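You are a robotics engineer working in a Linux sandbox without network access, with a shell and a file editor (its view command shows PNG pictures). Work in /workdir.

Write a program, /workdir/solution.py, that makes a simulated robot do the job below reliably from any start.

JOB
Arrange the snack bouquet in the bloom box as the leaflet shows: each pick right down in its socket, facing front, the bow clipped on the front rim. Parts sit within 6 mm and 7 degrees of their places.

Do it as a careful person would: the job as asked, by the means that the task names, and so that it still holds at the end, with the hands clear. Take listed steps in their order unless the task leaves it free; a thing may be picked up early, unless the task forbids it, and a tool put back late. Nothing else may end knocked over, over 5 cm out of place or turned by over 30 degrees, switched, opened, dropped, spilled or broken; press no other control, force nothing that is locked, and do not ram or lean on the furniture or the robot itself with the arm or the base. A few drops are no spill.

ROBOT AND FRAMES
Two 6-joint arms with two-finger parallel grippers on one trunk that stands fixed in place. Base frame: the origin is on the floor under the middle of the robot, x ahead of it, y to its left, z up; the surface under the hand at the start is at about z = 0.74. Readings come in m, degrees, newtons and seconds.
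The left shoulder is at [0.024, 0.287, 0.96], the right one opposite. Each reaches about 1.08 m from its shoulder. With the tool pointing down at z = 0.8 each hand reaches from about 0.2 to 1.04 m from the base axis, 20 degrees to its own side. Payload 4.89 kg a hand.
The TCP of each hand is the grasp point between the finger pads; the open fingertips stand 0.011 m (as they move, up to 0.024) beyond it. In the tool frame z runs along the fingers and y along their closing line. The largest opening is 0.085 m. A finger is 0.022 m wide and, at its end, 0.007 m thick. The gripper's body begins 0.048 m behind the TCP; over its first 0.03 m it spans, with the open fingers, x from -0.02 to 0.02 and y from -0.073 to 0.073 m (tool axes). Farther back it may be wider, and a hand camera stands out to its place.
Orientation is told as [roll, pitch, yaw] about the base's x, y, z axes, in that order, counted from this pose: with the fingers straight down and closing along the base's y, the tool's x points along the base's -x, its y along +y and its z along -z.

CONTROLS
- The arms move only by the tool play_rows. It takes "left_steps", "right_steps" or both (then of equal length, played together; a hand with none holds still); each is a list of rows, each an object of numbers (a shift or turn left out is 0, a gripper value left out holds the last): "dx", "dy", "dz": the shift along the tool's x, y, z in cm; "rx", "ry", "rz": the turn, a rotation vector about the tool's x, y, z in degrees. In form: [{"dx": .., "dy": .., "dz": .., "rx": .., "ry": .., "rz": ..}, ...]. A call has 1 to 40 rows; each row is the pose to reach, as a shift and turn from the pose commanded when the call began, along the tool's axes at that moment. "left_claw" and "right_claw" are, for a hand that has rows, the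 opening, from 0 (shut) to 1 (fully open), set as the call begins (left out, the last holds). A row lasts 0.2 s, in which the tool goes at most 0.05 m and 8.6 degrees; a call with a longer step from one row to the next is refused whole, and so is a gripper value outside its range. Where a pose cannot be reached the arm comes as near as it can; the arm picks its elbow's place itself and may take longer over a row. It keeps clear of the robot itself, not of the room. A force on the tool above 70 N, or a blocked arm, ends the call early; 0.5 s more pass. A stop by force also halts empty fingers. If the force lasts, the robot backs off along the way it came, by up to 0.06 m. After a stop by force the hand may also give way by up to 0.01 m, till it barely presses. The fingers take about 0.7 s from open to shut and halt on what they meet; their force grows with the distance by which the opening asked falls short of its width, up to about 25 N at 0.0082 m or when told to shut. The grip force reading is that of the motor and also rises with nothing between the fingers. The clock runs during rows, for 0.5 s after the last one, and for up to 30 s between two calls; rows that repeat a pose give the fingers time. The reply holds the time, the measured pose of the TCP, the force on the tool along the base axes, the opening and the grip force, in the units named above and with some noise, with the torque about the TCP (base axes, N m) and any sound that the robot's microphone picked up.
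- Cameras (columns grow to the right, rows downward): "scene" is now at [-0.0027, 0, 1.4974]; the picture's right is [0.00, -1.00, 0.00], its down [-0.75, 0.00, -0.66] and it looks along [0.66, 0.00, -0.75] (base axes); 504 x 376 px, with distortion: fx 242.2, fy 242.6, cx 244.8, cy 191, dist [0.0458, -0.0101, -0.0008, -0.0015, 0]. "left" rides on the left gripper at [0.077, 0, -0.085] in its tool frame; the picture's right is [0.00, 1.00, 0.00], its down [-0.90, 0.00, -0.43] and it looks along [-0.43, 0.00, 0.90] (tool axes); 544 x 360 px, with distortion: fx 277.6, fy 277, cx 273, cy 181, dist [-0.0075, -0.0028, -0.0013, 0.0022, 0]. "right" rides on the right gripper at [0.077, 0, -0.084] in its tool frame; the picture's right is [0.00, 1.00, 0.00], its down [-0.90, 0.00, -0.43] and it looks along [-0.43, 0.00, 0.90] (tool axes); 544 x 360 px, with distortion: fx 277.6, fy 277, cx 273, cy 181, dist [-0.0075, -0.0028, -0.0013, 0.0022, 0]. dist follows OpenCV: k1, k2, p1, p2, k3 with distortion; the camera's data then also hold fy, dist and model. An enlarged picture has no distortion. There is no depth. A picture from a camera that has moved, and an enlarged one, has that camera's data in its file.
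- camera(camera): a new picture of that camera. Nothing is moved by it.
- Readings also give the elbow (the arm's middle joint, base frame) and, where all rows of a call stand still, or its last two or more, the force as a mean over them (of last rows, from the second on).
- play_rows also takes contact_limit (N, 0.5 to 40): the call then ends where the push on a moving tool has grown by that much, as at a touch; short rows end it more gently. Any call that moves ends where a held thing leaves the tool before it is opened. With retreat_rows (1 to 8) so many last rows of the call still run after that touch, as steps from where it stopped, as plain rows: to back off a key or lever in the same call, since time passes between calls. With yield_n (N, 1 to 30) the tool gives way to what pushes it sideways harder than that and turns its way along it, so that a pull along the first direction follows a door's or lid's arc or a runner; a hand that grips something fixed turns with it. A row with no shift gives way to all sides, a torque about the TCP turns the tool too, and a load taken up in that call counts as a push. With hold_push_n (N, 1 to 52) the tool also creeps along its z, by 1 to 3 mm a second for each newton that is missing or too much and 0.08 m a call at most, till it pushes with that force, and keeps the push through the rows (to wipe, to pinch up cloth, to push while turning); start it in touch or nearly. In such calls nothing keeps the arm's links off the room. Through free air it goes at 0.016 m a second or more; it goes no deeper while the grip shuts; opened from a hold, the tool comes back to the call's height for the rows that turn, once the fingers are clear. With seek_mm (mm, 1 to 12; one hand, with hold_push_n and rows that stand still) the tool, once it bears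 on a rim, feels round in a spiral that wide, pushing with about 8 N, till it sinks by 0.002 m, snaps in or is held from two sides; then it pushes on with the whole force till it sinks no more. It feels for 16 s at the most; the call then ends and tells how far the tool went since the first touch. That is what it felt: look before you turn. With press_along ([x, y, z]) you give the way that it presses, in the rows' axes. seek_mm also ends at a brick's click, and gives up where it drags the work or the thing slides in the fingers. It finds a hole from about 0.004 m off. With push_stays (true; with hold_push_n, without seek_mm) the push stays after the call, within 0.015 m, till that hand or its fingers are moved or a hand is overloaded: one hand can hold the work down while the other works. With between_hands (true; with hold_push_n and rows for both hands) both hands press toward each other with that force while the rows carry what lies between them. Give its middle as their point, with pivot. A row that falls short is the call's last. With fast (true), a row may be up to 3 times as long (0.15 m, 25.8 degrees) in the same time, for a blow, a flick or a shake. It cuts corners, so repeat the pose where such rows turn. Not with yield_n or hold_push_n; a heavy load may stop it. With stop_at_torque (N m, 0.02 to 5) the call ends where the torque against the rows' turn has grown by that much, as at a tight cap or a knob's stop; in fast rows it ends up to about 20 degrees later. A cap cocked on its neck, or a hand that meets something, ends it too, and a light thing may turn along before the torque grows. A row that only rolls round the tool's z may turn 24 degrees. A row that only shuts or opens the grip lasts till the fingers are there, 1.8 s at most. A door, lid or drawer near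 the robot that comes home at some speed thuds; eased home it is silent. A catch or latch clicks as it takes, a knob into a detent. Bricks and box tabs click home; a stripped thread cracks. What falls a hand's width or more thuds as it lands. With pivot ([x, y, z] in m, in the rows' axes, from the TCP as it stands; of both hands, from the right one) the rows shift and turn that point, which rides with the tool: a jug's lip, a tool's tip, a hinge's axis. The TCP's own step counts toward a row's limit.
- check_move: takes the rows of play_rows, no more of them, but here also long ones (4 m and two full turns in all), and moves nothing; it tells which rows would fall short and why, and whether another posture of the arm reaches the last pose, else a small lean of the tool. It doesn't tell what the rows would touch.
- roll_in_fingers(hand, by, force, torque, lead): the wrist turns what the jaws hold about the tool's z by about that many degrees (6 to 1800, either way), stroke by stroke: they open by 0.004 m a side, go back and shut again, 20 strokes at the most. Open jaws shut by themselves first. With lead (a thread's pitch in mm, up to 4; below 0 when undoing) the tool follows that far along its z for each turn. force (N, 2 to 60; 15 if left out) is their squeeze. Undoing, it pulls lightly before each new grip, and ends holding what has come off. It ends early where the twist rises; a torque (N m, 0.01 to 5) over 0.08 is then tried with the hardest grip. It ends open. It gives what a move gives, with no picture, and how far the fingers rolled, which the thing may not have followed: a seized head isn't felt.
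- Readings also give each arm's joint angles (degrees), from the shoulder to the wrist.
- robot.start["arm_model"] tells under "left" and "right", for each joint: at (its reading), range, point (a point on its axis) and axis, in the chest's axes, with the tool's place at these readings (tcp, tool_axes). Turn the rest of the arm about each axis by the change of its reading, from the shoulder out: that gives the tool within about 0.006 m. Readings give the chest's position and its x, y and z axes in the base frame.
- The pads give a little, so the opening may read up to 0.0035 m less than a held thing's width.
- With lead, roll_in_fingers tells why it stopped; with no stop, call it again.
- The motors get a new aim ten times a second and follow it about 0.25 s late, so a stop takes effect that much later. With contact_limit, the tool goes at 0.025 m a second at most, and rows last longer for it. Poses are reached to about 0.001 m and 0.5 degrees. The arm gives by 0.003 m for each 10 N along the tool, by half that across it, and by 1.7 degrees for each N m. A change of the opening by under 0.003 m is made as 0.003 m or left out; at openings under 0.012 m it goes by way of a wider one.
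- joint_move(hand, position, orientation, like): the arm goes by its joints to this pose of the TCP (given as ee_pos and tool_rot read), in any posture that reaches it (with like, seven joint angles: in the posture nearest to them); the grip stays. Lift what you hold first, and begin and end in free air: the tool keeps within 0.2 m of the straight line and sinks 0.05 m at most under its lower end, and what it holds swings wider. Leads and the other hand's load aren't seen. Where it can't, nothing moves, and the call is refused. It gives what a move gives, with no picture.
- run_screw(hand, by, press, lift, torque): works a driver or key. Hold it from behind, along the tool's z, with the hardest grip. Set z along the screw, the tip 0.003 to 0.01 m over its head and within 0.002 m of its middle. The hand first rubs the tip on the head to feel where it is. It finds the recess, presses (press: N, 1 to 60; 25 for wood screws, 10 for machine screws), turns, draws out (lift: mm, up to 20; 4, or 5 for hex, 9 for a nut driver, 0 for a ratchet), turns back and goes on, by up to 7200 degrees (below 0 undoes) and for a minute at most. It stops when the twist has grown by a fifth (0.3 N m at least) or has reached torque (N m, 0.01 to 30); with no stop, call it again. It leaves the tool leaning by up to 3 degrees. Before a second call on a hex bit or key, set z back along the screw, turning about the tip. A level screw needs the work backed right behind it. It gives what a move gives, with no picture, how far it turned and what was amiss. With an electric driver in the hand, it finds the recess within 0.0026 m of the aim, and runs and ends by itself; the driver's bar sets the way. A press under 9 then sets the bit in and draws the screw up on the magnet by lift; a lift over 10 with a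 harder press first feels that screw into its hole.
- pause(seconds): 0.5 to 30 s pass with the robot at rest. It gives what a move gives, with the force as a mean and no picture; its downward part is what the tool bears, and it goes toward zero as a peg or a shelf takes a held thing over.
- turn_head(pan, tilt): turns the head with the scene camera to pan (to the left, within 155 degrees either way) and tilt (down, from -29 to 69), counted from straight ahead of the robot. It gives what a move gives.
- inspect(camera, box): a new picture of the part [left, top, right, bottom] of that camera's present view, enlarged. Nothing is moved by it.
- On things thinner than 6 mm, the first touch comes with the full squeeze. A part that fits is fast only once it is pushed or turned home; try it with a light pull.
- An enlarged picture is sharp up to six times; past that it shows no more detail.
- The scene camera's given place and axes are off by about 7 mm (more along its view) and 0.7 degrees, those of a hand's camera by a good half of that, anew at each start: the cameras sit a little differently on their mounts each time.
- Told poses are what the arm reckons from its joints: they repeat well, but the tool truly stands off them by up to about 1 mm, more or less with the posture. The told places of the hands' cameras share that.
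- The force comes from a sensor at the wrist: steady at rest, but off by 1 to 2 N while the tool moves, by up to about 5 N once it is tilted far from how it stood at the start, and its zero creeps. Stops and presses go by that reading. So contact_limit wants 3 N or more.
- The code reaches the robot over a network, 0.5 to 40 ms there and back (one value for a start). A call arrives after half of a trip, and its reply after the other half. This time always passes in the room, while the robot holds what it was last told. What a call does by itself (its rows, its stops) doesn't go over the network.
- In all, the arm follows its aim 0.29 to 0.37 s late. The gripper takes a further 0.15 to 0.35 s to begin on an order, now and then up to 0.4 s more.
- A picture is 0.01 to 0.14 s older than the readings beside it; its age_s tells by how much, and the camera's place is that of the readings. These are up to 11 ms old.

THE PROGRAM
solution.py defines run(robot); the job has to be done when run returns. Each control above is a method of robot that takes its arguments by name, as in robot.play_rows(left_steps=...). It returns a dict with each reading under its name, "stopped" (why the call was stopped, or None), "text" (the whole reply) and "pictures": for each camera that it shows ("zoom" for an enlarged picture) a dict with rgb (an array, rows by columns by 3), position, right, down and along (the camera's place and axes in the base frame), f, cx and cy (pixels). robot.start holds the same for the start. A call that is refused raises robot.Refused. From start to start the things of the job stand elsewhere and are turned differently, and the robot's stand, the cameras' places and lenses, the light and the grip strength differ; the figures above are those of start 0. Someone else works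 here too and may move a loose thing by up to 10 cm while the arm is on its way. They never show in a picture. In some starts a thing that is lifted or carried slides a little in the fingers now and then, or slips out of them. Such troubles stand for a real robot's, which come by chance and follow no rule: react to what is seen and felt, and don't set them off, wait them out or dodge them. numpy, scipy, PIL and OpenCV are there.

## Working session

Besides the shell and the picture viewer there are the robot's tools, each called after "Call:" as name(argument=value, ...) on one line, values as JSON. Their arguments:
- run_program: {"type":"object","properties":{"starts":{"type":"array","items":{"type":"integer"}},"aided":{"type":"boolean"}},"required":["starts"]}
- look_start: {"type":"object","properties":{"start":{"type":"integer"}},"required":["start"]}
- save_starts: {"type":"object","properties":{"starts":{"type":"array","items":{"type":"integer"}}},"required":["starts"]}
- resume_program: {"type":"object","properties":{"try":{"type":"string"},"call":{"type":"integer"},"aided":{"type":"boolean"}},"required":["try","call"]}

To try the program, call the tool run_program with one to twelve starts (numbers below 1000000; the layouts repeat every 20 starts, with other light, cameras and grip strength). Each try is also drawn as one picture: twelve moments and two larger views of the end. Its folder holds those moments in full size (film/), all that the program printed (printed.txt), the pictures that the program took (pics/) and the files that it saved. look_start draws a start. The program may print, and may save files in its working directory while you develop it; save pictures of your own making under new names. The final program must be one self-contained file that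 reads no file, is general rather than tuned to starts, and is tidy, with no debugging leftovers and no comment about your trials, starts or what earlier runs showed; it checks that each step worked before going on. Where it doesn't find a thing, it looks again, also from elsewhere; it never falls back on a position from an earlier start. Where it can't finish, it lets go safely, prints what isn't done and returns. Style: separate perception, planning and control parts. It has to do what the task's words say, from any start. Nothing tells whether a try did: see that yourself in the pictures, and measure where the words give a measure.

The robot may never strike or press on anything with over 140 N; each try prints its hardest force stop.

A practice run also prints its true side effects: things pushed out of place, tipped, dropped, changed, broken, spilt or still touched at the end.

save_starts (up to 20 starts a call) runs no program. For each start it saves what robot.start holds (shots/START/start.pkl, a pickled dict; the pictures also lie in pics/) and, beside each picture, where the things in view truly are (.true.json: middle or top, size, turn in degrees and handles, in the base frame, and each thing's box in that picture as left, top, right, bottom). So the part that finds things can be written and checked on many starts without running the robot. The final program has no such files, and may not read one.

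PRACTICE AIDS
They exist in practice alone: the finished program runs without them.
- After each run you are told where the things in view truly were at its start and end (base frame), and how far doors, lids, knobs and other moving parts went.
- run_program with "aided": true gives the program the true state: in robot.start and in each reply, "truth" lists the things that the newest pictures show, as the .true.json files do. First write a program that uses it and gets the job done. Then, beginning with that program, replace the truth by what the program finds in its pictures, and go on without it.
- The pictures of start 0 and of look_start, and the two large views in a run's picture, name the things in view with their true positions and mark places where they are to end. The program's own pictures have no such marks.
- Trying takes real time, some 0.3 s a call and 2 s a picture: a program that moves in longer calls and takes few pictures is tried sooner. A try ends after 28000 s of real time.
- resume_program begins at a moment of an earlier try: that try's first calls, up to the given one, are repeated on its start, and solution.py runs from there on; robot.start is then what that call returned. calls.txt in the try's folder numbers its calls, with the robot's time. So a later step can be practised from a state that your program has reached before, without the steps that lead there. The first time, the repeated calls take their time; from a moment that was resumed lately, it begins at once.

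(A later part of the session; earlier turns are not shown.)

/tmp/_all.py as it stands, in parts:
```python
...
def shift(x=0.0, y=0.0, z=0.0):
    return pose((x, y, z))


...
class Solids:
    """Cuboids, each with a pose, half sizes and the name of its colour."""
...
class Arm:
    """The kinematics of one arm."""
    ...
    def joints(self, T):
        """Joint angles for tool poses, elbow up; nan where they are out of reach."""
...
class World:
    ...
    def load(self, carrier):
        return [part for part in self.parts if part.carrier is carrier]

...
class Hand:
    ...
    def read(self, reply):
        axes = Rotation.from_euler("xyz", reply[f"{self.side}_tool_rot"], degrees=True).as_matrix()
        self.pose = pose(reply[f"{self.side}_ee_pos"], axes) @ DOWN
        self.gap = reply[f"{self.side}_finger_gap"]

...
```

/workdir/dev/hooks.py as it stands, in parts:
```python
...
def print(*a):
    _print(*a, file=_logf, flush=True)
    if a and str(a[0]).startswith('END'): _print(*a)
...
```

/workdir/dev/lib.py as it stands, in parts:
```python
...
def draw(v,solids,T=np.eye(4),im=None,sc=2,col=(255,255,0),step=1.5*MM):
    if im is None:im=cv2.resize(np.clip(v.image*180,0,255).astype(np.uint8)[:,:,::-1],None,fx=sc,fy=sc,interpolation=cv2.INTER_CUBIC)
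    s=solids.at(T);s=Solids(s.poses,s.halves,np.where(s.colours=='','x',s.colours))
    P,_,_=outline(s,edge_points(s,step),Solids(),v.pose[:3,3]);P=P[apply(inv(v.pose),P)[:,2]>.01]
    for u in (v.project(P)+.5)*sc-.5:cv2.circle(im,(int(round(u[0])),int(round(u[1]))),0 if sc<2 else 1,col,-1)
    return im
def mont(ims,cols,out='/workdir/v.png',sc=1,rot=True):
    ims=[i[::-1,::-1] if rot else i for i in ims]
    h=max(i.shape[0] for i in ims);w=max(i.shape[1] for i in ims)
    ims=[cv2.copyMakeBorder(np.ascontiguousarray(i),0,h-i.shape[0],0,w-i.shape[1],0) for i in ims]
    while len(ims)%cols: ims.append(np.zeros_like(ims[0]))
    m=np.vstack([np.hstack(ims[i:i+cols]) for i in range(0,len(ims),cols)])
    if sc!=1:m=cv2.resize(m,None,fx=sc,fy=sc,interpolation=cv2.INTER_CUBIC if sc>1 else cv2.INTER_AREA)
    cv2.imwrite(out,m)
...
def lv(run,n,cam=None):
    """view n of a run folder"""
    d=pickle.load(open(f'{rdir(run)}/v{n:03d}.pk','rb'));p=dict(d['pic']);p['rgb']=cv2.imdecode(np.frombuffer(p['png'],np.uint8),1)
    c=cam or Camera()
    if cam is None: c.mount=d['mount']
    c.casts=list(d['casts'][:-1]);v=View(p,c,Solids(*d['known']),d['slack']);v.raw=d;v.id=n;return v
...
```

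```bash
cd /workdir && cat dev/hooks.py dev/main_try.py dev/lib.py dev/mkres.py dev/ed.py build.sh; ls dev runs | head -100
```

```text
# ---------------- development hooks (not part of the final program) ----------------
import pickle, time, traceback, zlib
np.set_printoptions(precision=2, suppress=True, linewidth=170)
LOG = {'n': 0, 'truth': None, 'depth': 0, 't': 0, 'views': [], 'moves': []}
def _yaw(T): return np.degrees(np.arctan2(T[1, 0], T[0, 0]))
_logf = open('log.txt', 'w'); _print = print
def print(*a):
    _print(*a, file=_logf, flush=True)
    if a and str(a[0]).startswith('END'): _print(*a)
def _p(*a): print('%5.0f c%d' % (LOG['t'], LOG.get('calls', 0)), ' ' * LOG['depth'], *a)
class Spy:
    def __init__(s, r): s.r = r; s.start = r.start; LOG['truth'] = r.start.get('truth'); s.calls = 0
    def __getattr__(s, name):
        f = getattr(s.r, name)
        if name == 'Refused': return f
        def g(**k):
            o = f(**k); s.calls += 1; LOG['calls'] = s.calls; LOG['t'] = o.get('time', LOG['t']); LOG['last'] = o
            if o.get('truth'): LOG['truth'] = o['truth']
            if o.get('stopped') and 'as much as was' not in o['stopped']: _p('STOP', o['stopped'][:250])
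            for key in o:
                if 'sound' in key or 'heard' in key: _p('SOUND', o[key])
            return o
        return g
_view_init = View.__init__
def _vi(s, picture, camera, known, slack=0.4 * MM):
    _view_init(s, picture, camera, known, slack); LOG['n'] += 1; s.id = LOG['n']
    d = {k: v for k, v in picture.items() if k != 'rgb'}; d['png'] = cv2.imencode('.png', picture['rgb'])[1].tobytes()
    pickle.dump(dict(pic=d, cam=camera.name, mount=camera.mount, casts=list(camera.casts), known=(known.poses.astype('f4'), known.halves.astype('f4'), known.colours), slack=slack, truth=LOG['truth'], t=LOG['t'],
                     hands={h.side: (h.pose, h.gap) for h in JOB.hands}, world=_world()), open('v%03d.pk' % s.id, 'wb'))
View.__init__ = _vi
def _name(c): return None if c is None else c.side if isinstance(c, Hand) else c.model.name
def _world():
    W = JOB.world
    return dict(things=[(t.model.name, t.local, _name(t.carrier)) for t in [W.box] + W.racks + W.parts if t], bare=W.bare, missing=[(k.name, p) for k, p in W.missing])
def _short(x):
    if isinstance(x, (Thing,)): return x.model.name
    if isinstance(x, Model): return x.name
    if isinstance(x, Hand): return x.side
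    if isinstance(x, list) and x and isinstance(x[0], View): return 'v%d-%d' % (x[0].id, x[-1].id)
    if isinstance(x, Fit): return 'Fit(%s %.1f sh %.2f n %d%s)' % (x.pose[:3, 3] * 1000, _yaw(x.pose), x.share, x.count, ' mount %s' % (untwist(x.mount) * 1000) if abs(untwist(x.mount)).max() > 0 else '')
    if isinstance(x, np.ndarray) and x.shape == (4, 4): return '<%s %.0f>' % ((x[:3, 3] * 1000).round(0), _yaw(x))
    if isinstance(x, (float, np.floating)): return '%.3f' % x
    if isinstance(x, bool): return str(x)
    if isinstance(x, tuple): return '(' + ' '.join(filter(None, map(_short, x))) + ')'
    return ''
def _wrap(f, nest):
    def g(*a, **k):
        head = f.__name__ + ' ' + ' '.join(filter(None, (_short(x) for x in a if not isinstance(x, (np.ndarray, float, tuple)))))
        if nest: _p(head); LOG['depth'] += 1
        t = time.process_time()
        try: r = f(*a, **k)
        except Exception as e:
            _p('EXC in', f.__name__, type(e).__name__, str(e)[:150])
            if not isinstance(e, Trouble) and not hasattr(e, 'seen'): e.seen = 1; traceback.print_exc(file=_logf)
            raise
        finally: LOG['depth'] -= nest
        if not nest: _p(head, '->', _short(r), '[%.0fs]' % (time.process_time() - t) if time.process_time() - t > 3 else '')
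        return r
    g.__name__ = f.__name__
    return g
for _n in 'fit find_stand find_lying find_slid plan_rescue'.split(): globals()[_n] = _wrap(globals()[_n], 0)
for _n in [n for n, f in vars(Job).items() if callable(f) and n not in ('__init__', 'move', 'rest', 'arms', 'nearest_hand', 'look_round', 'overview', 'locate', 'map_clutter', 'watch', 'grasp', 'search_for', 'spot', 'count', 'held', 'empty_seats', 'fetch', 'arrange', 'survey', 'attempt', 'hover', 'let_go', 'work_on', 'withdraw', 'height', 'push_in', 'clip_on')]: setattr(Job, _n, _wrap(getattr(Job, _n), 1))
_job_init = Job.__init__
def _ji(s, robot):
    global JOB
    JOB = s; _job_init(s, robot)
Job.__init__ = _ji
_route = Mover.route
def _r(s, a, b, slope, *more):
    t = time.process_time(); r = _route(s, a, b, slope, *more); t = time.process_time() - t
    if r is None or t > 2 or len(r) > 4: _p('route', None if r is None else len(r), slope, '%.1fs' % t, s.room(np.nan_to_num(s.arm.joints(np.array([a, b]))), .03) * 1000)
    return r
Mover.route = _r
def _dump():
    c = JOB.world.clutter; pickle.dump(dict(world=_world(), clutter=(c.poses, c.halves), mounts={h.side: h.eye.mount for h in JOB.hands}), open('end.pk', 'wb'))
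_feel = Hand.feel
def _f(s, tool, step, force=TOUCH):
    r = _feel(s, tool, step, force)
    if r: _p('touch, left', untwist(inv(s.pose) @ tool)[:3] * 1000, 'F', LOG['last'][s.side + '_contact_force'], 'gap', s.gap)
    return r
Hand.feel = _f
_fingers = Hand.fingers
def _fi(s, gap):
    _fingers(s, gap)
    if gap == 0: _p('closed', s.side, s.gap * 1000, LOG['last'][s.side + '_finger_force'], LOG['last'][s.side + '_contact_force'])
Hand.fingers = _fi
_gauge = Job.gauge
def _g(s, hand, part):
    before = part.local; _gauge(s, hand, part); d = untwist(inv(before) @ part.local)
    _p('gauge moved', d[:3] * 1000, np.degrees(d[3:]), 'gap', hand.gap * 1000)
Job.gauge = _g
_force = Hand.force
def _fo(s):
    r = _force(s); _p('force', r); return r
Hand.force = _fo
_height = Job.height
def _h(s, *a):
    r = _height(s, *a); _p('height', r * 1000); return r
Job.height = _h
_survey = Job.survey
def _s(s): _survey(s); _dump()
Job.survey = _s
_run = run
def run(robot):
    t0 = time.process_time()
    try: _run(Spy(robot))
    except Exception: traceback.print_exc(file=_logf); _print('CRASH')
    _dump()
    print('END', [k.name for st in LEAFLET for k, _ in JOB.empty_seats(st)], 'cpu %.0f' % (time.process_time() - t0))
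import glob,pickle,time,sys
_src=''.join(open(f).read() for f in sorted(glob.glob('/workdir/src/*.py')))
open('/tmp/_all.py','w').write(_src)
exec(compile(_src,'/tmp/_all.py','exec'))
np.set_printoptions(precision=2,suppress=True,linewidth=170)
def rpy(p,r): return pose(p,Rotation.from_euler('xyz',r,degrees=True).as_matrix())@DOWN
def ld(f,cam=None,known=None):
    p=pickle.load(open(f,'rb'));k=Solids() if known is None else known
    if 'ee' in p:k=k+gripper(p['gap']).grown(.001).at(rpy(p['ee'],p['rot']))
    v=View(p,cam or Camera(),k);v.raw=p;return v
def draw(v,solids,T=np.eye(4),im=None,sc=2,col=(255,255,0),step=1.5*MM):
    if im is None:im=cv2.resize(np.clip(v.image*180,0,255).astype(np.uint8)[:,:,::-1],None,fx=sc,fy=sc,interpolation=cv2.INTER_CUBIC)
    s=solids.at(T);s=Solids(s.poses,s.halves,np.where(s.colours=='','x',s.colours))
    P,_,_=outline(s,edge_points(s,step),Solids(),v.pose[:3,3]);P=P[apply(inv(v.pose),P)[:,2]>.01]
    for u in (v.project(P)+.5)*sc-.5:cv2.circle(im,(int(round(u[0])),int(round(u[1]))),0 if sc<2 else 1,col,-1)
    return im
def mont(ims,cols,out='/workdir/v.png',sc=1,rot=True):
    ims=[i[::-1,::-1] if rot else i for i in ims]
    h=max(i.shape[0] for i in ims);w=max(i.shape[1] for i in ims)
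    ims=[cv2.copyMakeBorder(np.ascontiguousarray(i),0,h-i.shape[0],0,w-i.shape[1],0) for i in ims]
    while len(ims)%cols: ims.append(np.zeros_like(ims[0]))
    m=np.vstack([np.hstack(ims[i:i+cols]) for i in range(0,len(ims),cols)])
    if sc!=1:m=cv2.resize(m,None,fx=sc,fy=sc,interpolation=cv2.INTER_CUBIC if sc>1 else cv2.INTER_AREA)
    cv2.imwrite(out,m)
def yaw(T): return np.degrees(np.arctan2(T[1,0],T[0,0]))
def tbox(truth):
    t=[t for t in truth if t['name']=='bloom box'][0];return shift(*t['centre'][:2],TABLE)@turn('z',t['yaw'])
def track(truth,i):
    if i==0:t=[t for t in truth if t['name']=='greeting pick'][0];return shift(*t['centre'][:2],TABLE)@turn('z',t['yaw'])@shift(-.048,-.03)
    w=[t for t in truth if t['name']=='wafer pick'];return shift(*np.mean([t['centre'][:2] for t in w],0),TABLE)@turn('z',w[0]['yaw'])@shift(0,.039)
_CAMS={}
def lv(run,n,cam=None):
    """view n of a run folder"""
    d=pickle.load(open(f'{rdir(run)}/v{n:03d}.pk','rb'));p=dict(d['pic']);p['rgb']=cv2.imdecode(np.frombuffer(p['png'],np.uint8),1)
    c=cam or Camera()
    if cam is None: c.mount=d['mount']
    c.casts=list(d['casts'][:-1]);v=View(p,c,Solids(*d['known']),d['slack']);v.raw=d;v.id=n;return v
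def rdir(run): return run if '/' in str(run) else sorted(glob.glob(f'/workdir/runs/{run}*'))[0]
def groups(views,pattern,T,blur): return [(n,w,round(float(likeness(views,[(n,w,p)],T[None],blur)[0]),2)) for n,w,p in pattern]
KINDS={k.name:k for k in (PINK_DAISY,WHITE_DAISY,OWL,GREETING,COCONUT,WAFER,MONEY,BOW,BOX,RACKS[0][0],RACKS[1][0])}
class H:
    def __init__(s,side,p=None,gap=.085):
        s.side=side;s.arm=Arm(side);s.gap=gap;s.trail=[];s.home=shift(.4,.62*s.arm.sign,1.12)@DOWN;s.pose=s.home if p is None else p
    solids=Hand.solids
def world_of(w,hands=None,clutter=None):
    W=World([H(k,*(hands[k] if hands else ())) for k in ('left','right')]);by={h.side:h for h in W.hands};by[None]=None
    for n,T,c in w['things']:
        t=Thing(KINDS[n],T,by[c])
        if n=='bloom box':W.box=by[n]=t
        elif 'rack' in n:W.racks.append(t);by[n]=t
        else:W.parts.append(t)
    W.bare=w['bare'];W.missing=[(KINDS[n],p) for n,p in w['missing']]
    W.clutter=Solids() if clutter is None else Solids(*clutter,['']*len(clutter[1]))
    return W
def endw(run):
    e=pickle.load(open(rdir(run)+'/end.pk','rb'));return world_of(e['world'],None,e['clutter'])
def resid(v,solids,T,im=None,sc=2,reach=3,step=3*MM):
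    """draws matched edge points: green <1px, yellow else, red none; returns im, list"""
    if im is None:im=cv2.resize(np.clip(v.image*180,0,255).astype(np.uint8)[:,:,::-1],None,fx=sc,fy=sc,interpolation=cv2.INTER_CUBIC)
    cam=inv(T)@v.pose;P,A,C=outline(solids,edge_points(solids,step),v.known.at(inv(T)),cam[:3,3]);L=apply(inv(cam),P);u=v.pixels(L)
    k=((u>6)&(u<np.array(v.hue.shape[::-1])-7)).all(1);P,A,C,L,u=P[k],A[k],C[k],L[k],u[k]
    if not len(P): return im,(P,C,np.zeros(0))
    n,o=match_edges(v,L,A@cam[:3,:3],C,reach)
    for p,oo in zip((u+.5)*sc-.5,o):cv2.circle(im,(int(round(p[0])),int(round(p[1]))),1,(0,0,255) if np.isnan(oo) else (0,255,0) if abs(oo)<1 else (0,255,255) if oo>0 else (255,100,0),-1)
    return im,(P,C,o*L[:,2]/v.f*1000)
def crop(im,v,P,sc=2,m=10):
    u=v.project(P)*sc;a=np.clip(u.min(0)-m,0,None).astype(int);b=(u.max(0)+m).astype(int);return im[a[1]:b[1],a[0]:b[0]]
import re
def at_line(run,line,after=False):
    """world at the last view before a log line (or the first after it)"""
    L=open(rdir(run)+'/log.txt').read().split('\n');t=int(re.match(r' *(\d+)',[l for l in L[:line] if re.match(r' *\d+ c',l)][-1])[1])
    fs=sorted(glob.glob(rdir(run)+'/v*.pk'));lo,hi=0,len(fs)-1
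    while lo<hi:
        m=(lo+hi+1)//2
        if pickle.load(open(fs[m],'rb'))['t']<=t+.5: lo=m
        else: hi=m-1
    d=pickle.load(open(fs[lo+after],'rb'));e=pickle.load(open(rdir(run)+'/end.pk','rb'));W=world_of(d['world'],d['hands'],e['clutter']);W.truth=d['truth'];W.n=lo+after+1
    return W
def blockers(W,hand,tool,gap,*without,load=Solids(),lim=.003):
    q=hand.arm.joints(tool[None])
    if not hand.arm.allows(q)[0]: return 'reach %s'%q[0].round()
    items=[(t.model.name+('@'+(t.carrier.model.name[:5] if isinstance(t.carrier,Thing) else 'hand') if t.carrier else ''),t.solids()) for t in [W.box]+W.racks+W.parts if t not in without and t.carrier not in without]+[('clutter',W.clutter),('table',TABLETOP),('trunk',TRUNK)]
    r=[(n,Mover(hand.arm,gripper(gap)+load,s).room(q,.02)[0]) for n,s in items if len(s)]
    return ' '.join('%s:%.0f'%(n,x*1000) for n,x in r if x<lim)
"""mkres.py RUN VIEW main : builds solution.py with the world of that view embedded; main has go(job)"""
import sys,pickle,base64,glob,subprocess
run,view,main=sys.argv[1:4]
d=sorted(glob.glob(f'/workdir/runs/{run}*'))[0]
v=pickle.load(open(f'{d}/v{int(view):03d}.pk','rb'));e=pickle.load(open(d+'/end.pk','rb'))
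blob=base64.b64encode(pickle.dumps(dict(world=v['world'],clutter=e['clutter'],mounts=e['mounts']))).decode()
open('/workdir/dev/_res.py','w').write(f'''
import base64
_S = pickle.loads(base64.b64decode("{blob}"))
KINDS = {{k.name: k for k in (PINK_DAISY, WHITE_DAISY, OWL, GREETING, COCONUT, WAFER, MONEY, BOW, BOX, RACKS[0][0], RACKS[1][0])}}
def run(robot):
    spy = Spy(robot); spy.start = dict(robot.pause(seconds=0.5)); spy.start['pictures'] = {{}}
    for n in ('scene', 'left', 'right'): spy.start['pictures'][n] = list(robot.camera(camera=n)['pictures'].values())[0]
    job = Job(spy); W = job.world; by = {{h.side: h for h in W.hands}}; by[None] = None
    for n, T, c in _S['world']['things']:
        if c == 'bloom box': T = [s for st in LEAFLET for k, s in st if np.allclose(s, T)][0]
        t = Thing(KINDS[n], T, by[c])
        if n == 'bloom box': W.box = by[n] = t
        elif 'rack' in n: W.racks.append(t); by[n] = t
        else: W.parts.append(t)
    W.bare = _S['world']['bare']; W.missing = [(KINDS[n], p) for n, p in _S['world']['missing']]
    W.clutter = Solids(*_S['clutter'], [''] * len(_S['clutter'][1]))
    for h in W.hands: h.eye.mount = _S['mounts'][h.side]; h.held_gap = h.gap
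    try: go(job)
    except Exception: traceback.print_exc(file=_logf)
    _dump(); print('END')
'''+open(f'/workdir/dev/{main}.py').read())
subprocess.run(['/workdir/build.sh','_res'])
G,M,P,L,C=['/workdir/src/%s.py'%n for n in('10_geometry','20_models','30_perception','40_planning','50_control')]
H='/workdir/dev/hooks.py'
def sub(f,a,b):
    s=open(f).read();assert s.count(a)==1,(f,s.count(a),a);open(f,'w').write(s.replace(a,b))
def swap(f,start,end,new):
    s=open(f).read();a=s.index(start);b=s.index(end,a+1) if end else len(s);open(f,'w').write(s[:a]+new+s[b:])
#!/bin/bash
# build.sh [dev main file]: without argument the final program
cd /workdir
if [ -z "$1" ]; then cat src/*.py > solution.py; else cat src/*.py dev/hooks.py dev/$1.py > solution.py; fi
python3 -m pyflakes solution.py 2>/dev/null; python3 -c "import ast;ast.parse(open('solution.py').read())"; wc -l solution.py
dev:
_res.py
ba.npy
ba.py
base.py
chroma.py
cls.py
collect.py
ed.py
exp_bow.py
fitbox.py
geo.py
geofit.py
hooks.py
kin.py
lib.py
main_loose.py
main_survey.py
main_try.py
mkres.py
rectp.py
sl.sh
static.py
v.py

runs:
002_start1
003_start4
004_start4
005_start4
006_start4
007_start0
007_start1
007_start2
007_start3
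007_start4
007_start6
007_start7
008_start0
008_start11
008_start12
008_start14
008_start16
008_start19
008_start3
008_start6
008_start8
008_start9
009_start2
010_start2
011_start5
012_start5
013_start5
014_start5
015_start15
015_start17
016_start0
016_start11
016_start12
016_start14
016_start16
016_start2
016_start3
016_start9
017_start9
018_start9
019_start2
020_start20
020_start21
020_start22
020_start23
020_start27
020_start29
020_start31
020_start34
020_start36
020_start5
```

```bash
cd /workdir; ls runs/020_start22 | grep -v '^v' ; grep -c . runs/020_*/log.txt; for r in runs/020_*; do echo $r; tail -n 3 $r/log.txt | cut -c1-200; done
```

```text
calls.txt
end.pk
film
film.png
log.txt
pics
printed.txt
solution.py
runs/020_start20/log.txt:370
runs/020_start21/log.txt:819
runs/020_start22/log.txt:848
runs/020_start23/log.txt:445
runs/020_start27/log.txt:973
runs/020_start29/log.txt:438
runs/020_start31/log.txt:322
runs/020_start34/log.txt:579
runs/020_start36/log.txt:461
runs/020_start5/log.txt:521
runs/020_start20
 1817 c765  finish 
Not done: a bow of step 5 is not in its place.
END ['bow'] cpu 85
runs/020_start21
Not done: a pink daisy of step 1 is not in its place.
Not done: a coconut of step 3 is not in its place.
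END ['pink daisy', 'pink daisy', 'coconut'] cpu 459
runs/020_start22
Not done: a owl of step 2 is not in its place.
Not done: a wafer of step 3 is not in its place.
END ['greeting', 'owl', 'wafer'] cpu 128
runs/020_start23
 1935 c805   fit v180-183 -> Fit([668.13 -49.16 740.  ] -115.8 sh 0.85 n 514) 
 1935 c805  finish 
END [] cpu 104
runs/020_start27
Not done: a white daisy of step 1 is not in its place.
Not done: a coconut of step 3 is not in its place.
END ['white daisy', 'white daisy', 'coconut'] cpu 407
runs/020_start29
 1922 c780   fit v182-185 -> Fit([690.47 -77.89 740.  ] -137.4 sh 0.85 n 579) 
 1922 c780  finish 
END [] cpu 108
runs/020_start31
 1629 c682  finish 
Not done: a coconut of step 3 is not in its place.
END ['coconut'] cpu 77
runs/020_start34
 2417 c973  finish 
Not done: a bow of step 5 is not in its place.
END ['bow'] cpu 137
runs/020_start36
 2134 c871   route 5 0.15 0.0s [30. 30.]
Not done: a bow of step 5 is not in its place.
END ['bow'] cpu 109
runs/020_start5
Not done: a white daisy of step 1 is not in its place.
Not done: a bow of step 5 is not in its place.
END ['white daisy', 'bow'] cpu 251
```

View /workdir/start0/pics/000_scene.png

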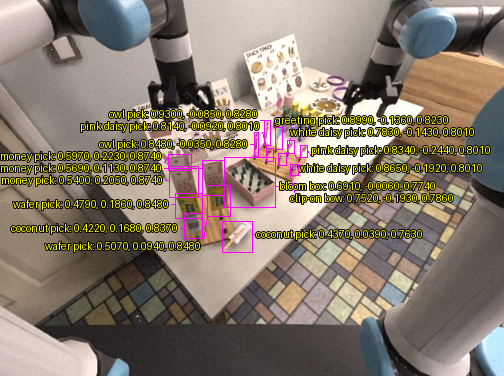

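```bash
cd /workdir && for r in runs/020_*; do echo "== $r"; grep -n -E "Trouble|STOP|nowhere|CRASH" $r/log.txt | grep -v "EXC in" | cut -c1-150 | awk '{k=$0; sub(/^[0-9]+:/,"",k); sub(/^ *[0-9]+ c[0-9]+ */,"",k); if(k==p){c++} else {if(p!="")print l (c>1?" x" c:""); l=$0;p=k;c=1}} END{print l (c>1?" x" c:"")}' | sed 's/  */ /g' | cut -c1-120 | head -32; done
```

```text
== runs/020_start20
38:Trouble: the pink daisy did not go into its seat.
128:Trouble: the owl did not go into its seat.
241:Trouble: the fingers did not close on the coconut.
357: 1777 c744 STOP stopped in row 2 (right hand): the force on the tool passed its limit at 70 N (the readings are from
361:Trouble: stopped in row 2 (right hand): the force on the tool passed its limit at 70 N (the readings are from after 
== runs/020_start21
59:Trouble: the fingers did not close on the white daisy.
82:Trouble: the left hand did not get where it was sent. x8
188:Trouble: the white daisy did not go into its seat. x8
319:Trouble: the pink daisy is not where it lay. x8
430:Trouble: the white daisy is not where it lay. x4
504:Trouble: the pink daisy is not where it lay. x8
== runs/020_start22
59:Trouble: the fingers did not close on the white daisy.
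68:Trouble: the fingers did not close on the pink daisy.
150:Trouble: no grip takes the greeting to its place. x24
274:Trouble: the wafer did not go into its seat. x2
364:Trouble: the fingers did not close on the wafer. x8
467:Trouble: no room to look at the wafer in the hand. x3
489:Trouble: the wafer is not to be seen in the hand.
502:Trouble: the fingers did not close on the wafer. x7
588:Trouble: no room to look at the wafer in the hand. x3
609:Trouble: the fingers did not close on the wafer. x8
712:Trouble: no room to look at the wafer in the hand. x3
733:Trouble: the wafer has slid too far in the fingers.
745: 2570 c1077 STOP stopped in row 8 (right hand): the held thing left the tool; the commanded pose is now the measured
749:Trouble: stopped in row 8 (right hand): the held thing left the tool; the commanded pose is now the measured one.
== runs/020_start23
77:Trouble: the fingers did not close on the pink daisy.
128:Trouble: the owl did not go into its seat. x2
237:Trouble: the fingers did not close on the coconut.
273:Trouble: the coconut has slid too far in the fingers.
279:Trouble: no room to pass the coconut from hand to hand. x7
== runs/020_start27
43:Trouble: the fingers did not close on the white daisy.
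55: 288 c125 STOP stopped in row 10 (right hand): the held thing left the tool; the commanded pose is now the measured o
59:Trouble: stopped in row 10 (right hand): the held thing left the tool; the commanded pose is now the measured one.
72:Trouble: no way to pick up the white daisy where it lies. x14
198:Trouble: the fingers did not close on the pink daisy.
207:Trouble: no way to pick up the white daisy where it lies. x32
569:Trouble: the owl did not go into its seat.
624:Trouble: no grip takes the coconut to its place. x24
720: 2247 c787 STOP stopped in row 8 (left hand): the held thing left the tool; the commanded pose is now the measured o
724:Trouble: stopped in row 8 (left hand): the held thing left the tool; the commanded pose is now the measured one.
751: 2375 c833 STOP stopped in row 8 (left hand): the held thing left the tool; the commanded pose is now the measured o
755:Trouble: stopped in row 8 (left hand): the held thing left the tool; the commanded pose is now the measured one.
810:Trouble: the money is not to be seen in the hand.
815: 2629 c935 STOP stopped in row 5 (right hand): the held thing left the tool; the commanded pose is now the measured 
819:Trouble: stopped in row 5 (right hand): the held thing left the tool; the commanded pose is now the measured one.
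832:Trouble: the fingers met something on their way to the money. x6
== runs/020_start29
27:Trouble: the fingers did not close on the pink daisy.
30:Trouble: no grip takes the pink daisy to its place. x7
89:Trouble: the fingers did not close on the pink daisy. x3
261:Trouble: the fingers did not close on the coconut.
344:Trouble: the money did not go into its seat.
== runs/020_start31
44:Trouble: the fingers did not close on the white daisy.
== runs/020_start34
59:Trouble: the fingers did not close on the white daisy.
92: 509 c205 STOP stopped in row 4 (right hand): the held thing left the tool; the commanded pose is now the measured on
95:Trouble: stopped in row 4 (right hand): the held thing left the tool; the commanded pose is now the measured one.
117:Trouble: the white daisy is not to be seen in the hand. x5
178:Trouble: the fingers did not close on the white daisy.
190:Trouble: the white daisy is not to be seen in the hand.
278:Trouble: the owl did not go into its seat.
339:Trouble: the fingers did not close on the coconut. x2
390:Trouble: the fingers met something on their way to the coconut.
494:Trouble: the bow did not go into its seat.
509:Trouble: the bloom box is not where it was.
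== runs/020_start36
36:Trouble: the pink daisy did not go into its seat.
85:Trouble: the white daisy did not go into its seat.
108:Trouble: the fingers did not close on the pink daisy.
162: 805 c331 STOP stopped in row 13 (right hand): the held thing left the tool; the commanded pose is now the measured 
165:Trouble: stopped in row 13 (right hand): the held thing left the tool; the commanded pose is now the measured one.
214:Trouble: the owl did not go into its seat.
275:Trouble: the fingers did not close on the coconut.
377:Trouble: the money did not go into its seat.
== runs/020_start5
41: 236 c103 STOP stopped in row 4 (right hand): the held thing left the tool; the commanded pose is now the measured on
44:Trouble: stopped in row 4 (right hand): the held thing left the tool; the commanded pose is now the measured one.
58:Trouble: the white daisy is not where it lay.
80:Trouble: the flower rack is not where it was.
128:the white daisy is nowhere to be seen
143:Trouble: the white daisy is not where it lay. x8
239:Trouble: the owl did not go into its seat.
326: 1658 c635 STOP stopped in row 6 (left hand): the held thing left the tool; the commanded pose is now the measured o
329:Trouble: stopped in row 6 (left hand): the held thing left the tool; the commanded pose is now the measured one.
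340: 1726 c657 STOP stopped in row 25 (right hand): the arm was blocked (forearm on something outside); the commanded po
343:Trouble: stopped in row 25 (right hand): the arm was blocked (forearm on something outside); the commanded pose is n
444:Trouble: no grip takes the bow to its place. x24
```

```bash
cd /workdir && sed -n 52,90p runs/020_start21/log.txt | cut -c1-190; echo ...; sed -n 150,215p runs/020_start21/log.txt | cut -c1-190
```

```text
  291 c125   take right white daisy
  297 c128    fit v38-38 -> Fit([ 571.18 -266.14  740.  ] -122.2 sh 0.92 n 143) 
  309 c132    closed right 0.0 17.0 [0.0, -0.1, 0.5]
  319 c137    fit v39-39 -> Fit([ 571.13 -266.11  740.  ] -122.2 sh 0.94 n 146) 
  319 c137    lose white daisy
  319 c137    EXC in take Trouble the fingers did not close on the white daisy
  319 c137   EXC in fill Trouble the fingers did not close on the white daisy
Trouble: the fingers did not close on the white daisy.
  319 c137  fill pink daisy
  319 c137   take right pink daisy
  327 c140    fit v40-40 -> Fit([ 571.27 -266.11  740.  ] -122.2 sh 0.84 n 151) 
  339 c144    closed right 7.9 23.9 [1.1, -0.7, -0.5]
  342 c145   set_in right pink daisy
  345 c146    gauge right pink daisy
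  356 c150     route None 0.15 0.4s [26.28 21.66]
  356 c150     route None 0.1 0.7s [26.28 21.66]
  356 c150     route None 0.1 0.8s [26.28 21.66]
  356 c150     route None 0.05 1.1s [26.28 21.66]
  356 c150     route 7 0.0 2.2s [26.28 21.66]
  390 c158     fit v41-43 -> Fit([421.42   0.77 829.72] -120.9 sh 0.77 n 87) 
  390 c158     fit v41-43 -> Fit([421.12   0.68 829.8 ] -120.6 sh 0.76 n 85) 
  390 c158     fit v41-43 -> Fit([421.03   0.75 829.35] -120.5 sh 0.80 n 90) 
  390 c158     fit v41-43 -> Fit([421.05   0.69 829.69] -120.5 sh 0.81 n 91) 
  390 c158    gauge moved [-0.54  0.18 -0.31] [ 0.05  0.37 -0.26] gap 8.5
  390 c158    route None 0.15 0.3s [22.2 30. ]
  390 c158    route None 0.1 0.9s [22.2 30. ]
  390 c158    route None 0.1 1.1s [22.2 30. ]
  390 c158    route 5 0.05 2.1s [22.2 30. ]
  407 c162    EXC in set_in Trouble the left hand did not get where it was sent
  407 c162   EXC in fill Trouble the left hand did not get where it was sent
Trouble: the left hand did not get where it was sent.
  408 c163  closed right 8.5 23.7 [-0.1, -0.4, -1.2]
  408 c163  fill pink daisy
  408 c163   set_in right pink daisy
  410 c164    gauge right pink daisy
  410 c164     route 5 0.15 1.4s [-22.15  24.79]
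  415 c168     EXC in gauge Trouble the left hand did not get where it was sent
  415 c168    EXC in set_in Trouble the left hand did not get where it was sent
  415 c168   EXC in fill Trouble the left hand did not get where it was sent
...
Trouble: the left hand did not get where it was sent.
  483 c208  closed right 8.5 23.9 [-0.6, -0.5, -1.6]
  483 c208  lay_down right pink daisy
  490 c211   lose pink daisy
  495 c213  hunt white daisy
  495 c213   route 5 0.15 0.1s [-19.93  30.  ]
  504 c223   route 5 0.15 0.0s [-19.93  30.  ]
  507 c227   route 5 0.15 0.1s [-19.93  30.  ]
  514 c234   route 5 0.15 0.1s [-19.93  30.  ]
  535 c245   find_lying v44-46 white daisy -> (<[385.  19. 759.] -128> 0.574) [5s]
  535 c245  fill white daisy
  535 c245   pick_up white daisy
  535 c245    study white daisy
  555 c251     find_lying v47-49 white daisy -> (<[360.  32. 753.] 57> 0.731) [4s]
  555 c251     fit v47-49 -> Fit([360.93  31.5  756.85] 56.0 sh 0.76 n 198) 
  555 c251    plan_rescue white daisy -> (right <[ 0. 19. 32.] 0> 0.008 0.022) 
  582 c257    closed right 4.3 20.4 [0.0, 0.1, -0.3]
  586 c258   hand_over right white daisy
  593 c259    gauge right white daisy
  602 c264     fit v51-53 -> Fit([446.69 -45.67 856.39] -149.1 sh 0.47 n 57) 
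  602 c264     fit v51-53 -> Fit([446.81 -45.94 857.94] -148.5 sh 0.40 n 56) 
  602 c264     fit v51-53 -> Fit([447.43 -46.62 856.82] -149.1 sh 0.38 n 50) 
  602 c264     fit v51-53 -> Fit([446.82 -46.17 856.75] -149.2 sh 0.49 n 68) 
  602 c264    gauge moved [-0.5  -4.04 -2.53] [-1.62 -1.83  2.95] gap 4.0
  616 c268    closed left 3.2 18.7 [0.9, -6.4, 2.7]
  627 c271   set_in left white daisy
  632 c272    gauge left white daisy
  646 c279     fit v54-56 -> Fit([413.92   1.68 829.8 ] -91.9 sh 0.66 n 102) 
  646 c279     fit v54-56 -> Fit([416.73   0.76 832.14] -91.9 sh 0.68 n 101) 
  646 c279     fit v54-56 -> Fit([415.98   1.2  830.97] -90.4 sh 0.61 n 93) 
  646 c279     fit v54-56 -> Fit([413.93   1.72 829.81] -92.9 sh 0.66 n 103) 
  646 c279    gauge moved [-1.18 -5.6   0.67] [-3.71  2.19 -2.57] gap 2.3
  655 c283    fit v57-57 -> Fit([610.35  36.66 740.  ] -58.8 sh 0.87 n 387) 
  657 c285    fit v58-58 -> Fit([610.46  36.49 740.  ] -58.8 sh 0.84 n 313) 
  664 c289    force [-0.1 -1.   0.6]
  666 c290    touch, left [ 1.4  -1.41 15.49] F [0.4, -2.1, 3.3] gap 0.0023
  670 c292    EXC in set_in Trouble the white daisy did not go into its seat
  670 c292   EXC in fill Trouble the white daisy did not go into its seat
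Trouble: the white daisy did not go into its seat.
  672 c293  closed left 2.3 18.9 [0.0, -1.1, -0.4]
  672 c293  fill white daisy
  672 c293   set_in left white daisy
  677 c295    gauge left white daisy
  686 c300     fit v59-61 -> Fit([408.66 -38.11 844.34] 1.6 sh 0.55 n 75) 
  686 c300     fit v59-61 -> Fit([416.13 -39.59 825.  ] -1.2 sh 0.27 n 42) 
  686 c300     fit v59-61 -> Fit([416.99 -39.62 822.76] -1.0 sh 0.26 n 41) 
  686 c300     fit v59-61 -> Fit([408.56 -38.17 844.66] 2.2 sh 0.57 n 81) 
  686 c300    gauge moved [-11.84   1.08  14.16] [ 3.23 13.    1.82] gap 2.3
  697 c304    fit v62-62 -> Fit([609.77  36.26 740.  ] -58.7 sh 0.84 n 345) 
  699 c306    fit v63-63 -> Fit([609.84  36.22 740.  ] -58.7 sh 0.81 n 293) 
  706 c310    force [-1.7 -2.2  1.4]
  709 c311    touch, left [ 4.49  1.19 15.72] F [-2.5, -3.0, -0.4] gap 0.0023
  713 c313    EXC in set_in Trouble the white daisy did not go into its seat
  713 c313   EXC in fill Trouble the white daisy did not go into its seat
Trouble: the white daisy did not go into its seat.
  714 c314  closed left 2.3 18.6 [-0.4, -1.0, -0.5]
  714 c314  fill white daisy
  714 c314   set_in left white daisy
  721 c316    gauge left white daisy
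  733 c323     fit v64-66 -> Fit([419.45   2.22 827.52] -150.6 sh 0.63 n 88) 
  733 c323     fit v64-66 -> Fit([419.5   2.  828.1] -149.9 sh 0.63 n 87) 
  733 c323     fit v64-66 -> Fit([419.45   2.15 827.54] -150.0 sh 0.62 n 86) 
  733 c323     fit v64-66 -> Fit([419.48   2.34 827.5 ] -150.5 sh 0.64 n 89) 
  733 c323    gauge moved [-0.49 -2.57 -2.6 ] [-4.78  0.27 -0.35] gap 2.3
  748 c329    fit v67-67 -> Fit([611.66  37.46 740.  ] -58.0 sh 0.85 n 329) 
  750 c331    fit v68-68 -> Fit([611.64  37.42 740.  ] -58.0 sh 0.82 n 286) 
```

```bash
cd /workdir && sed -n 146,170p runs/020_start21/calls.txt | cut -c1-260; cat > /tmp/a.py <<'E'
exec(open('/workdir/dev/lib.py').read())
for n in (41,42,43,44):
    d=pickle.load(open(f'/workdir/runs/020_start21/v{n:03d}.pk','rb'))
    print(n,d['cam'],d['t'])
    for s,(T,g) in d['hands'].items(): print('  ',s,T[:3,3],T[:3,2],Arm(s).joints(T).round(),g)
E
python3 /tmp/a.py; ls runs/020_start21/film
```

```text
146 345.4 s play_rows
147 347.6 s play_rows
148 350.9 s play_rows
149 355.6 s play_rows
150 355.6 s inspect
151 365.6 s play_rows
152 371.1 s play_rows
153 374.0 s play_rows
154 376.3 s play_rows
155 383.6 s play_rows
156 390.5 s play_rows
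157 390.5 s inspect
158 390.6 s inspect
159 402.2 s play_rows
160 403.7 s play_rows
161 406.0 s play_rows
162 406.9 s play_rows
163 408.4 s play_rows
164 409.9 s play_rows
165 412.5 s play_rows
166 413.4 s play_rows
167 414.3 s play_rows
168 415.2 s play_rows
169 416.7 s play_rows
170 418.3 s play_rows
41 left 355.6
   left [0.54 0.   0.98] [-0.68 -0.   -0.73] [  23.   43.   53.   56.   74. -163.] 0.0851
   right [0.42 0.01 0.91] [-0.29 -0.51 -0.81] [ 41.  35.  77.  77. 101. -15.] 0.0085
42 left 390.5
   left [ 0.36 -0.06  0.96] [ 0.48  0.48 -0.73] [ 60.  23.  96. 105. 131. 110.] 0.0851
   right [0.42 0.01 0.91] [-0.29 -0.51 -0.81] [ 41.  35.  77.  77. 101. -15.] 0.0085
43 right 390.5
   left [ 0.36 -0.06  0.96] [ 0.48  0.48 -0.73] [ 60.  23.  96. 105. 131. 110.] 0.0851
   right [0.42 0.01 0.91] [-0.29 -0.51 -0.81] [ 41.  35.  77.  77. 101. -15.] 0.0085
44 left 527.6
   left [0.59 0.   1.06] [ 0.03 -0.   -1.  ] [  27.   24.   73.   99.   91. -153.] 0.0851
   right [ 0.4  -0.62  1.12] [-0.01 -0.   -1.  ] [-50. -16. 107.  91.  90. -50.] 0.0851
00_0s.png
01_87s.png
02_154s.png
03_319s.png
04_614s.png
05_855s.png
06_1186s.png
07_1482s.png
08_2033s.png
09_2788s.png
10_3092s.png
11_3556s.png
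```

```bash
cd /workdir && cat > /tmp/a.py <<'E'
exec(open('/workdir/dev/lib.py').read())
ims=[]
for n in (44,47,48,51,52,54,55,59,60):
    v=lv('020_start21',n); ims.append(draw(v,Solids(np.eye(4),[.001]*3,['x']),shift(5,5,5),sc=1) if 0 else np.clip(v.image*180,0,255).astype(np.uint8)[:,:,::-1])
    if n==47: print([(t['name'],np.round(t['centre'],3)) for t in v.raw['truth'] if 'daisy' in t['name']])
mont(ims,3,sc=.85)
E
python3 /tmp/a.py
```

```text
[('pink daisy pick', array([0.53, 0.08, 0.82])), ('white daisy pick', array([0.56, 0.03, 0.82])), ('white daisy pick', array([ 0.54, -0.29,  0.76])), ('pink daisy pick', array([0.39, 0.01, 0.75]))]
```

View /workdir/v.png

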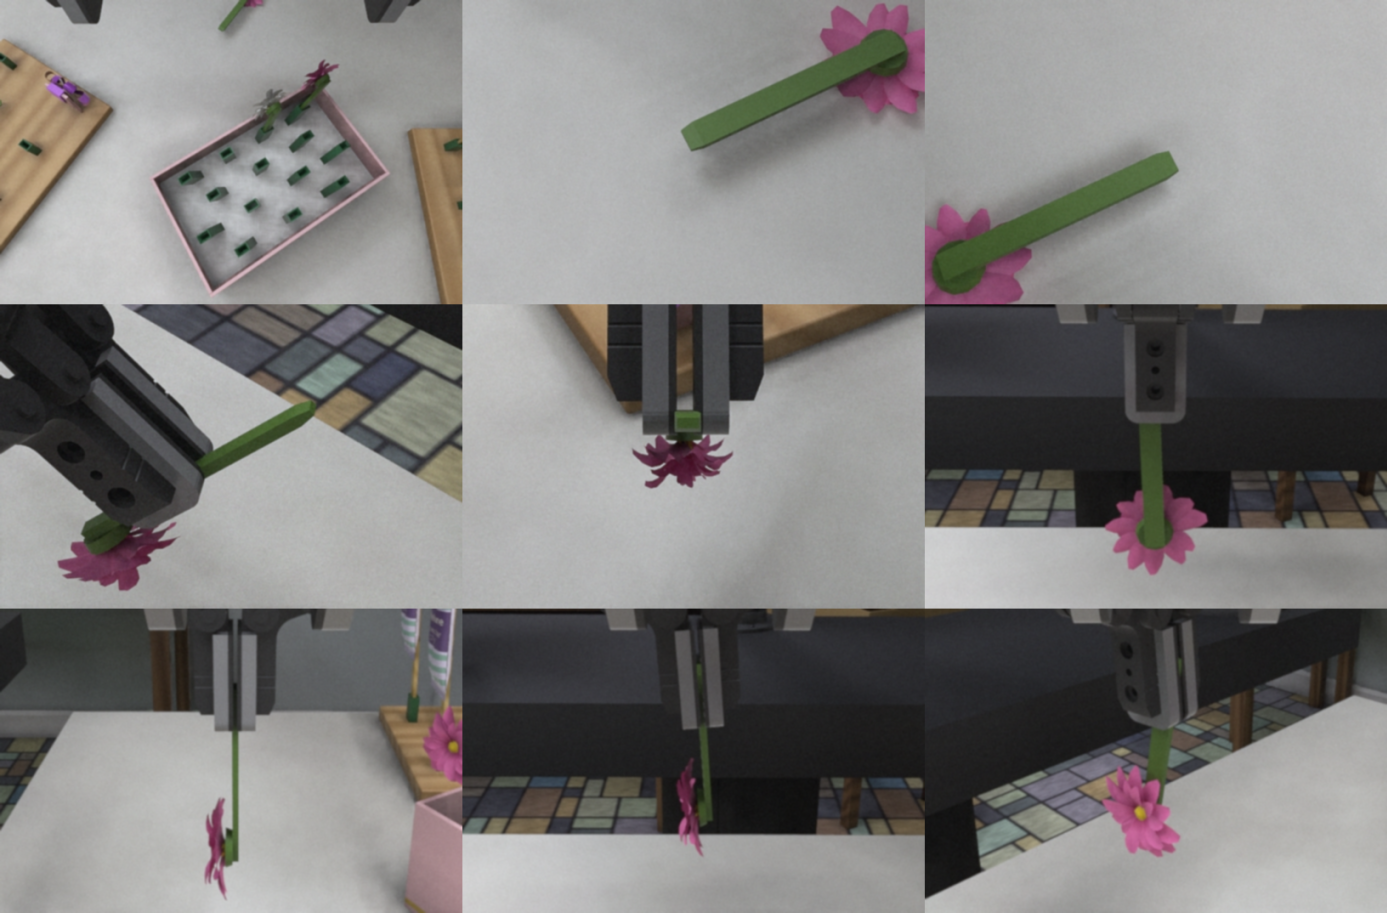

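```bash
cd /workdir && f(){ sed -n "$2p" runs/020_start$1/log.txt | grep -v "EXC in" | sed 's/  */ /g' | cut -c1-150; echo ...; }; f 22 252,300; f 22 325,366
```

```text
 982 c400 fit v100-100 -> Fit([560.34 -44.85 740. ] -62.2 sh 0.83 n 328) 
 986 c403 fit v101-101 -> Fit([560.47 -44.54 740. ] -62.2 sh 0.80 n 300) 
 993 c407 force [ 0.9 -0.5 -0.1]
 1000 c409 force [-0.8 -0.7 4. ]
 1006 c410 touch, left [-0.07 0.63 7.57] F [-0.3, -0.4, 2.5] gap 0.0108
 1011 c412 fill wafer
 1011 c412 take left wafer
 1021 c416 fit v102-102 -> Fit([531.08 173.7 740. ] -86.7 sh 0.64 n 79) 
 1033 c420 closed left 10.8 33.3 [0.8, -0.7, 0.8]
 1037 c421 set_in left wafer
 1044 c424 gauge left wafer
 1057 c431 fit v103-105 -> Fit([376.59 -40.98 827.44] -89.2 sh 0.74 n 183) 
 1057 c431 fit v103-105 -> Fit([379.84 -41.79 829.97] -89.7 sh 0.81 n 164) 
 1057 c431 fit v103-105 -> Fit([379.77 -42.11 828.1 ] -89.6 sh 0.78 n 159) 
 1057 c431 fit v103-105 -> Fit([376.68 -41.47 826.88] -88.1 sh 0.72 n 162) 
 1057 c431 gauge moved [ 0.59 -3.81 -3.33] [-0.14 0.01 1.99] gap 10.8
 1065 c434 fit v106-106 -> Fit([560.86 -43.36 740. ] -62.2 sh 0.79 n 261) 
 1067 c436 fit v107-107 -> Fit([560.57 -43.91 740. ] -62.2 sh 0.76 n 236) 
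 1074 c440 force [0.7 0.1 0.4]
 1078 c441 touch, left [ 0.21 0.31 10.36] F [1.1, -0.8, 1.8] gap 0.0108
Trouble: the wafer did not go into its seat.
 1084 c444 closed left 10.8 33.1 [0.8, 0.2, -0.3]
 1084 c444 fill wafer
 1084 c444 set_in left wafer
 1091 c446 gauge left wafer
 1100 c451 fit v108-110 -> Fit([ 422.94 -117.96 833.43] -60.4 sh 0.75 n 153) 
 1100 c451 fit v108-110 -> Fit([ 419.28 -117.45 830.82] -61.2 sh 0.78 n 193) 
 1100 c451 fit v108-110 -> Fit([ 420.96 -120.04 825.35] -60.9 sh 0.66 n 164) 
 1100 c451 fit v108-110 -> Fit([ 419.26 -117.42 831.22] -61.6 sh 0.77 n 190) 
 1100 c451 gauge moved [-2.86 -0.36 1.94] [-0.22 0.53 -1.4 ] gap 10.8
 1110 c455 fit v111-111 -> Fit([560.68 -43.36 740. ] -62.2 sh 0.75 n 250) 
 1112 c457 fit v112-112 -> Fit([560.47 -43.83 740. ] -62.1 sh 0.78 n 230) 
 1119 c461 force [ 0.7 -0.3 0.6]
 1123 c462 touch, left [ 0.05 0.49 11.34] F [1.1, -1.4, 1.5] gap 0.0108
Trouble: the wafer did not go into its seat.
 1129 c465 closed left 10.8 32.7 [0.4, 0.4, 0.2]
 1129 c465 fill wafer
 1129 c465 set_in left wafer
 1134 c467 gauge left wafer
 1144 c472 fit v113-115 -> Fit([ 420.5 -116.99 832.05] -60.4 sh 0.73 n 149) 
 1144 c472 fit v113-115 -> Fit([ 417.38 -117.39 830.46] -60.8 sh 0.76 n 157) 
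 1144 c472 fit v113-115 -> Fit([ 417.47 -117.91 829.46] -60.5 sh 0.76 n 156) 
 1144 c472 fit v113-115 -> Fit([ 416.76 -117.67 830.44] -60.8 sh 0.48 n 98) 
 1144 c472 gauge moved [-1.83 -1.81 0.1 ] [-0.62 0.77 -0.47] gap 10.8
 1153 c476 fit v116-116 -> Fit([560.83 -42.99 740. ] -62.2 sh 0.77 n 273) 
...
 1282 c529 closed right 14.1 32.7 [0.8, 0.4, 1.1]
 1286 c530 set_in right coconut
 1288 c531 gauge right coconut
 1304 c539 fit v125-127 -> Fit([379.83 -38.78 829.34] -120.1 sh 0.72 n 126) 
 1304 c539 fit v125-127 -> Fit([379.83 -38.82 829.85] -120.1 sh 0.74 n 129) 
 1304 c539 fit v125-127 -> Fit([379.84 -38.74 829.07] -120.0 sh 0.73 n 127) 
 1304 c539 fit v125-127 -> Fit([379.87 -38.77 829.74] -119.9 sh 0.74 n 123) 
 1304 c539 gauge moved [-1.5 -1.03 -0.58] [-0.72 0.05 -0.01] gap 14.1
 1318 c545 fit v128-128 -> Fit([560.25 -44.54 740. ] -62.1 sh 0.84 n 296) 
 1323 c548 fit v129-129 -> Fit([559.98 -44.32 740. ] -62.0 sh 0.81 n 116) 
 1330 c552 force [0.7 1.3 1.8]
 1337 c554 force [1. 0.5 3.5]
 1342 c555 touch, left [-1.74 0.52 8.54] F [0.8, 1.2, 1.8] gap 0.0141
 1347 c557 audit 
 1366 c567 fit v130-133 -> Fit([560.1 -44.71 740. ] -62.0 sh 0.81 n 752) 
 1366 c567 lose owl
 1366 c567 lose wafer
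 1366 c567 hunt wafer
 1383 c573 find_lying v134-136 wafer -> (<[ 715. -167. 766.] -115> 0.263) [5s]
 1383 c573 fill wafer
 1383 c573 pick_up wafer
 1383 c573 study wafer
 1402 c579 find_lying v137-139 wafer -> (<[ 793. -196. 775.] 72> 0.394) [5s]
 1402 c579 fit v137-139 -> Fit([ 795.31 -198.66 759.04] 70.2 sh 0.61 n 81) 
 1402 c579 plan_rescue wafer -> (right <[ 0. -19. 32.] 180> 0.008 0.022) 
 1420 c583 touch, left [ 0.32 -0.25 1.33] F [-0.2, 1.0, 1.3] gap 0.022
 1423 c585 closed right 8.0 33.2 [0.2, 1.4, 0.9]
 1427 c586 hand_over right wafer
 1427 c586 route 5 0.15 0.6s [-7.55 30. ]
 1439 c590 gauge right wafer
 1439 c590 route 5 0.15 0.1s [30. 30.]
 1454 c599 fit v141-143 -> Fit([ 380.84 -152.29 790.4 ] 0.2 sh 0.73 n 36) 
 1454 c599 fit v141-143 -> Fit([ 381.06 -160.7 780.31] -0.2 sh 0.49 n 33) 
 1454 c599 fit v141-143 -> Fit([ 377.4 -154.59 777.95] -3.0 sh 0.43 n 31) 
 1454 c599 fit v141-143 -> Fit([ 381.11 -153.56 788.87] 0.5 sh 0.60 n 34) 
 1454 c599 gauge moved [ 1.21 -2.03 5.51] [-10.03 0.77 1.57] gap 8.0
 1473 c605 closed left 0.0 26.9 [0.7, -0.4, 0.3]
Trouble: the fingers did not close on the wafer.
 1480 c608 closed right 8.0 33.5 [0.4, 2.4, 1.3]
 1480 c608 fill wafer
...
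```

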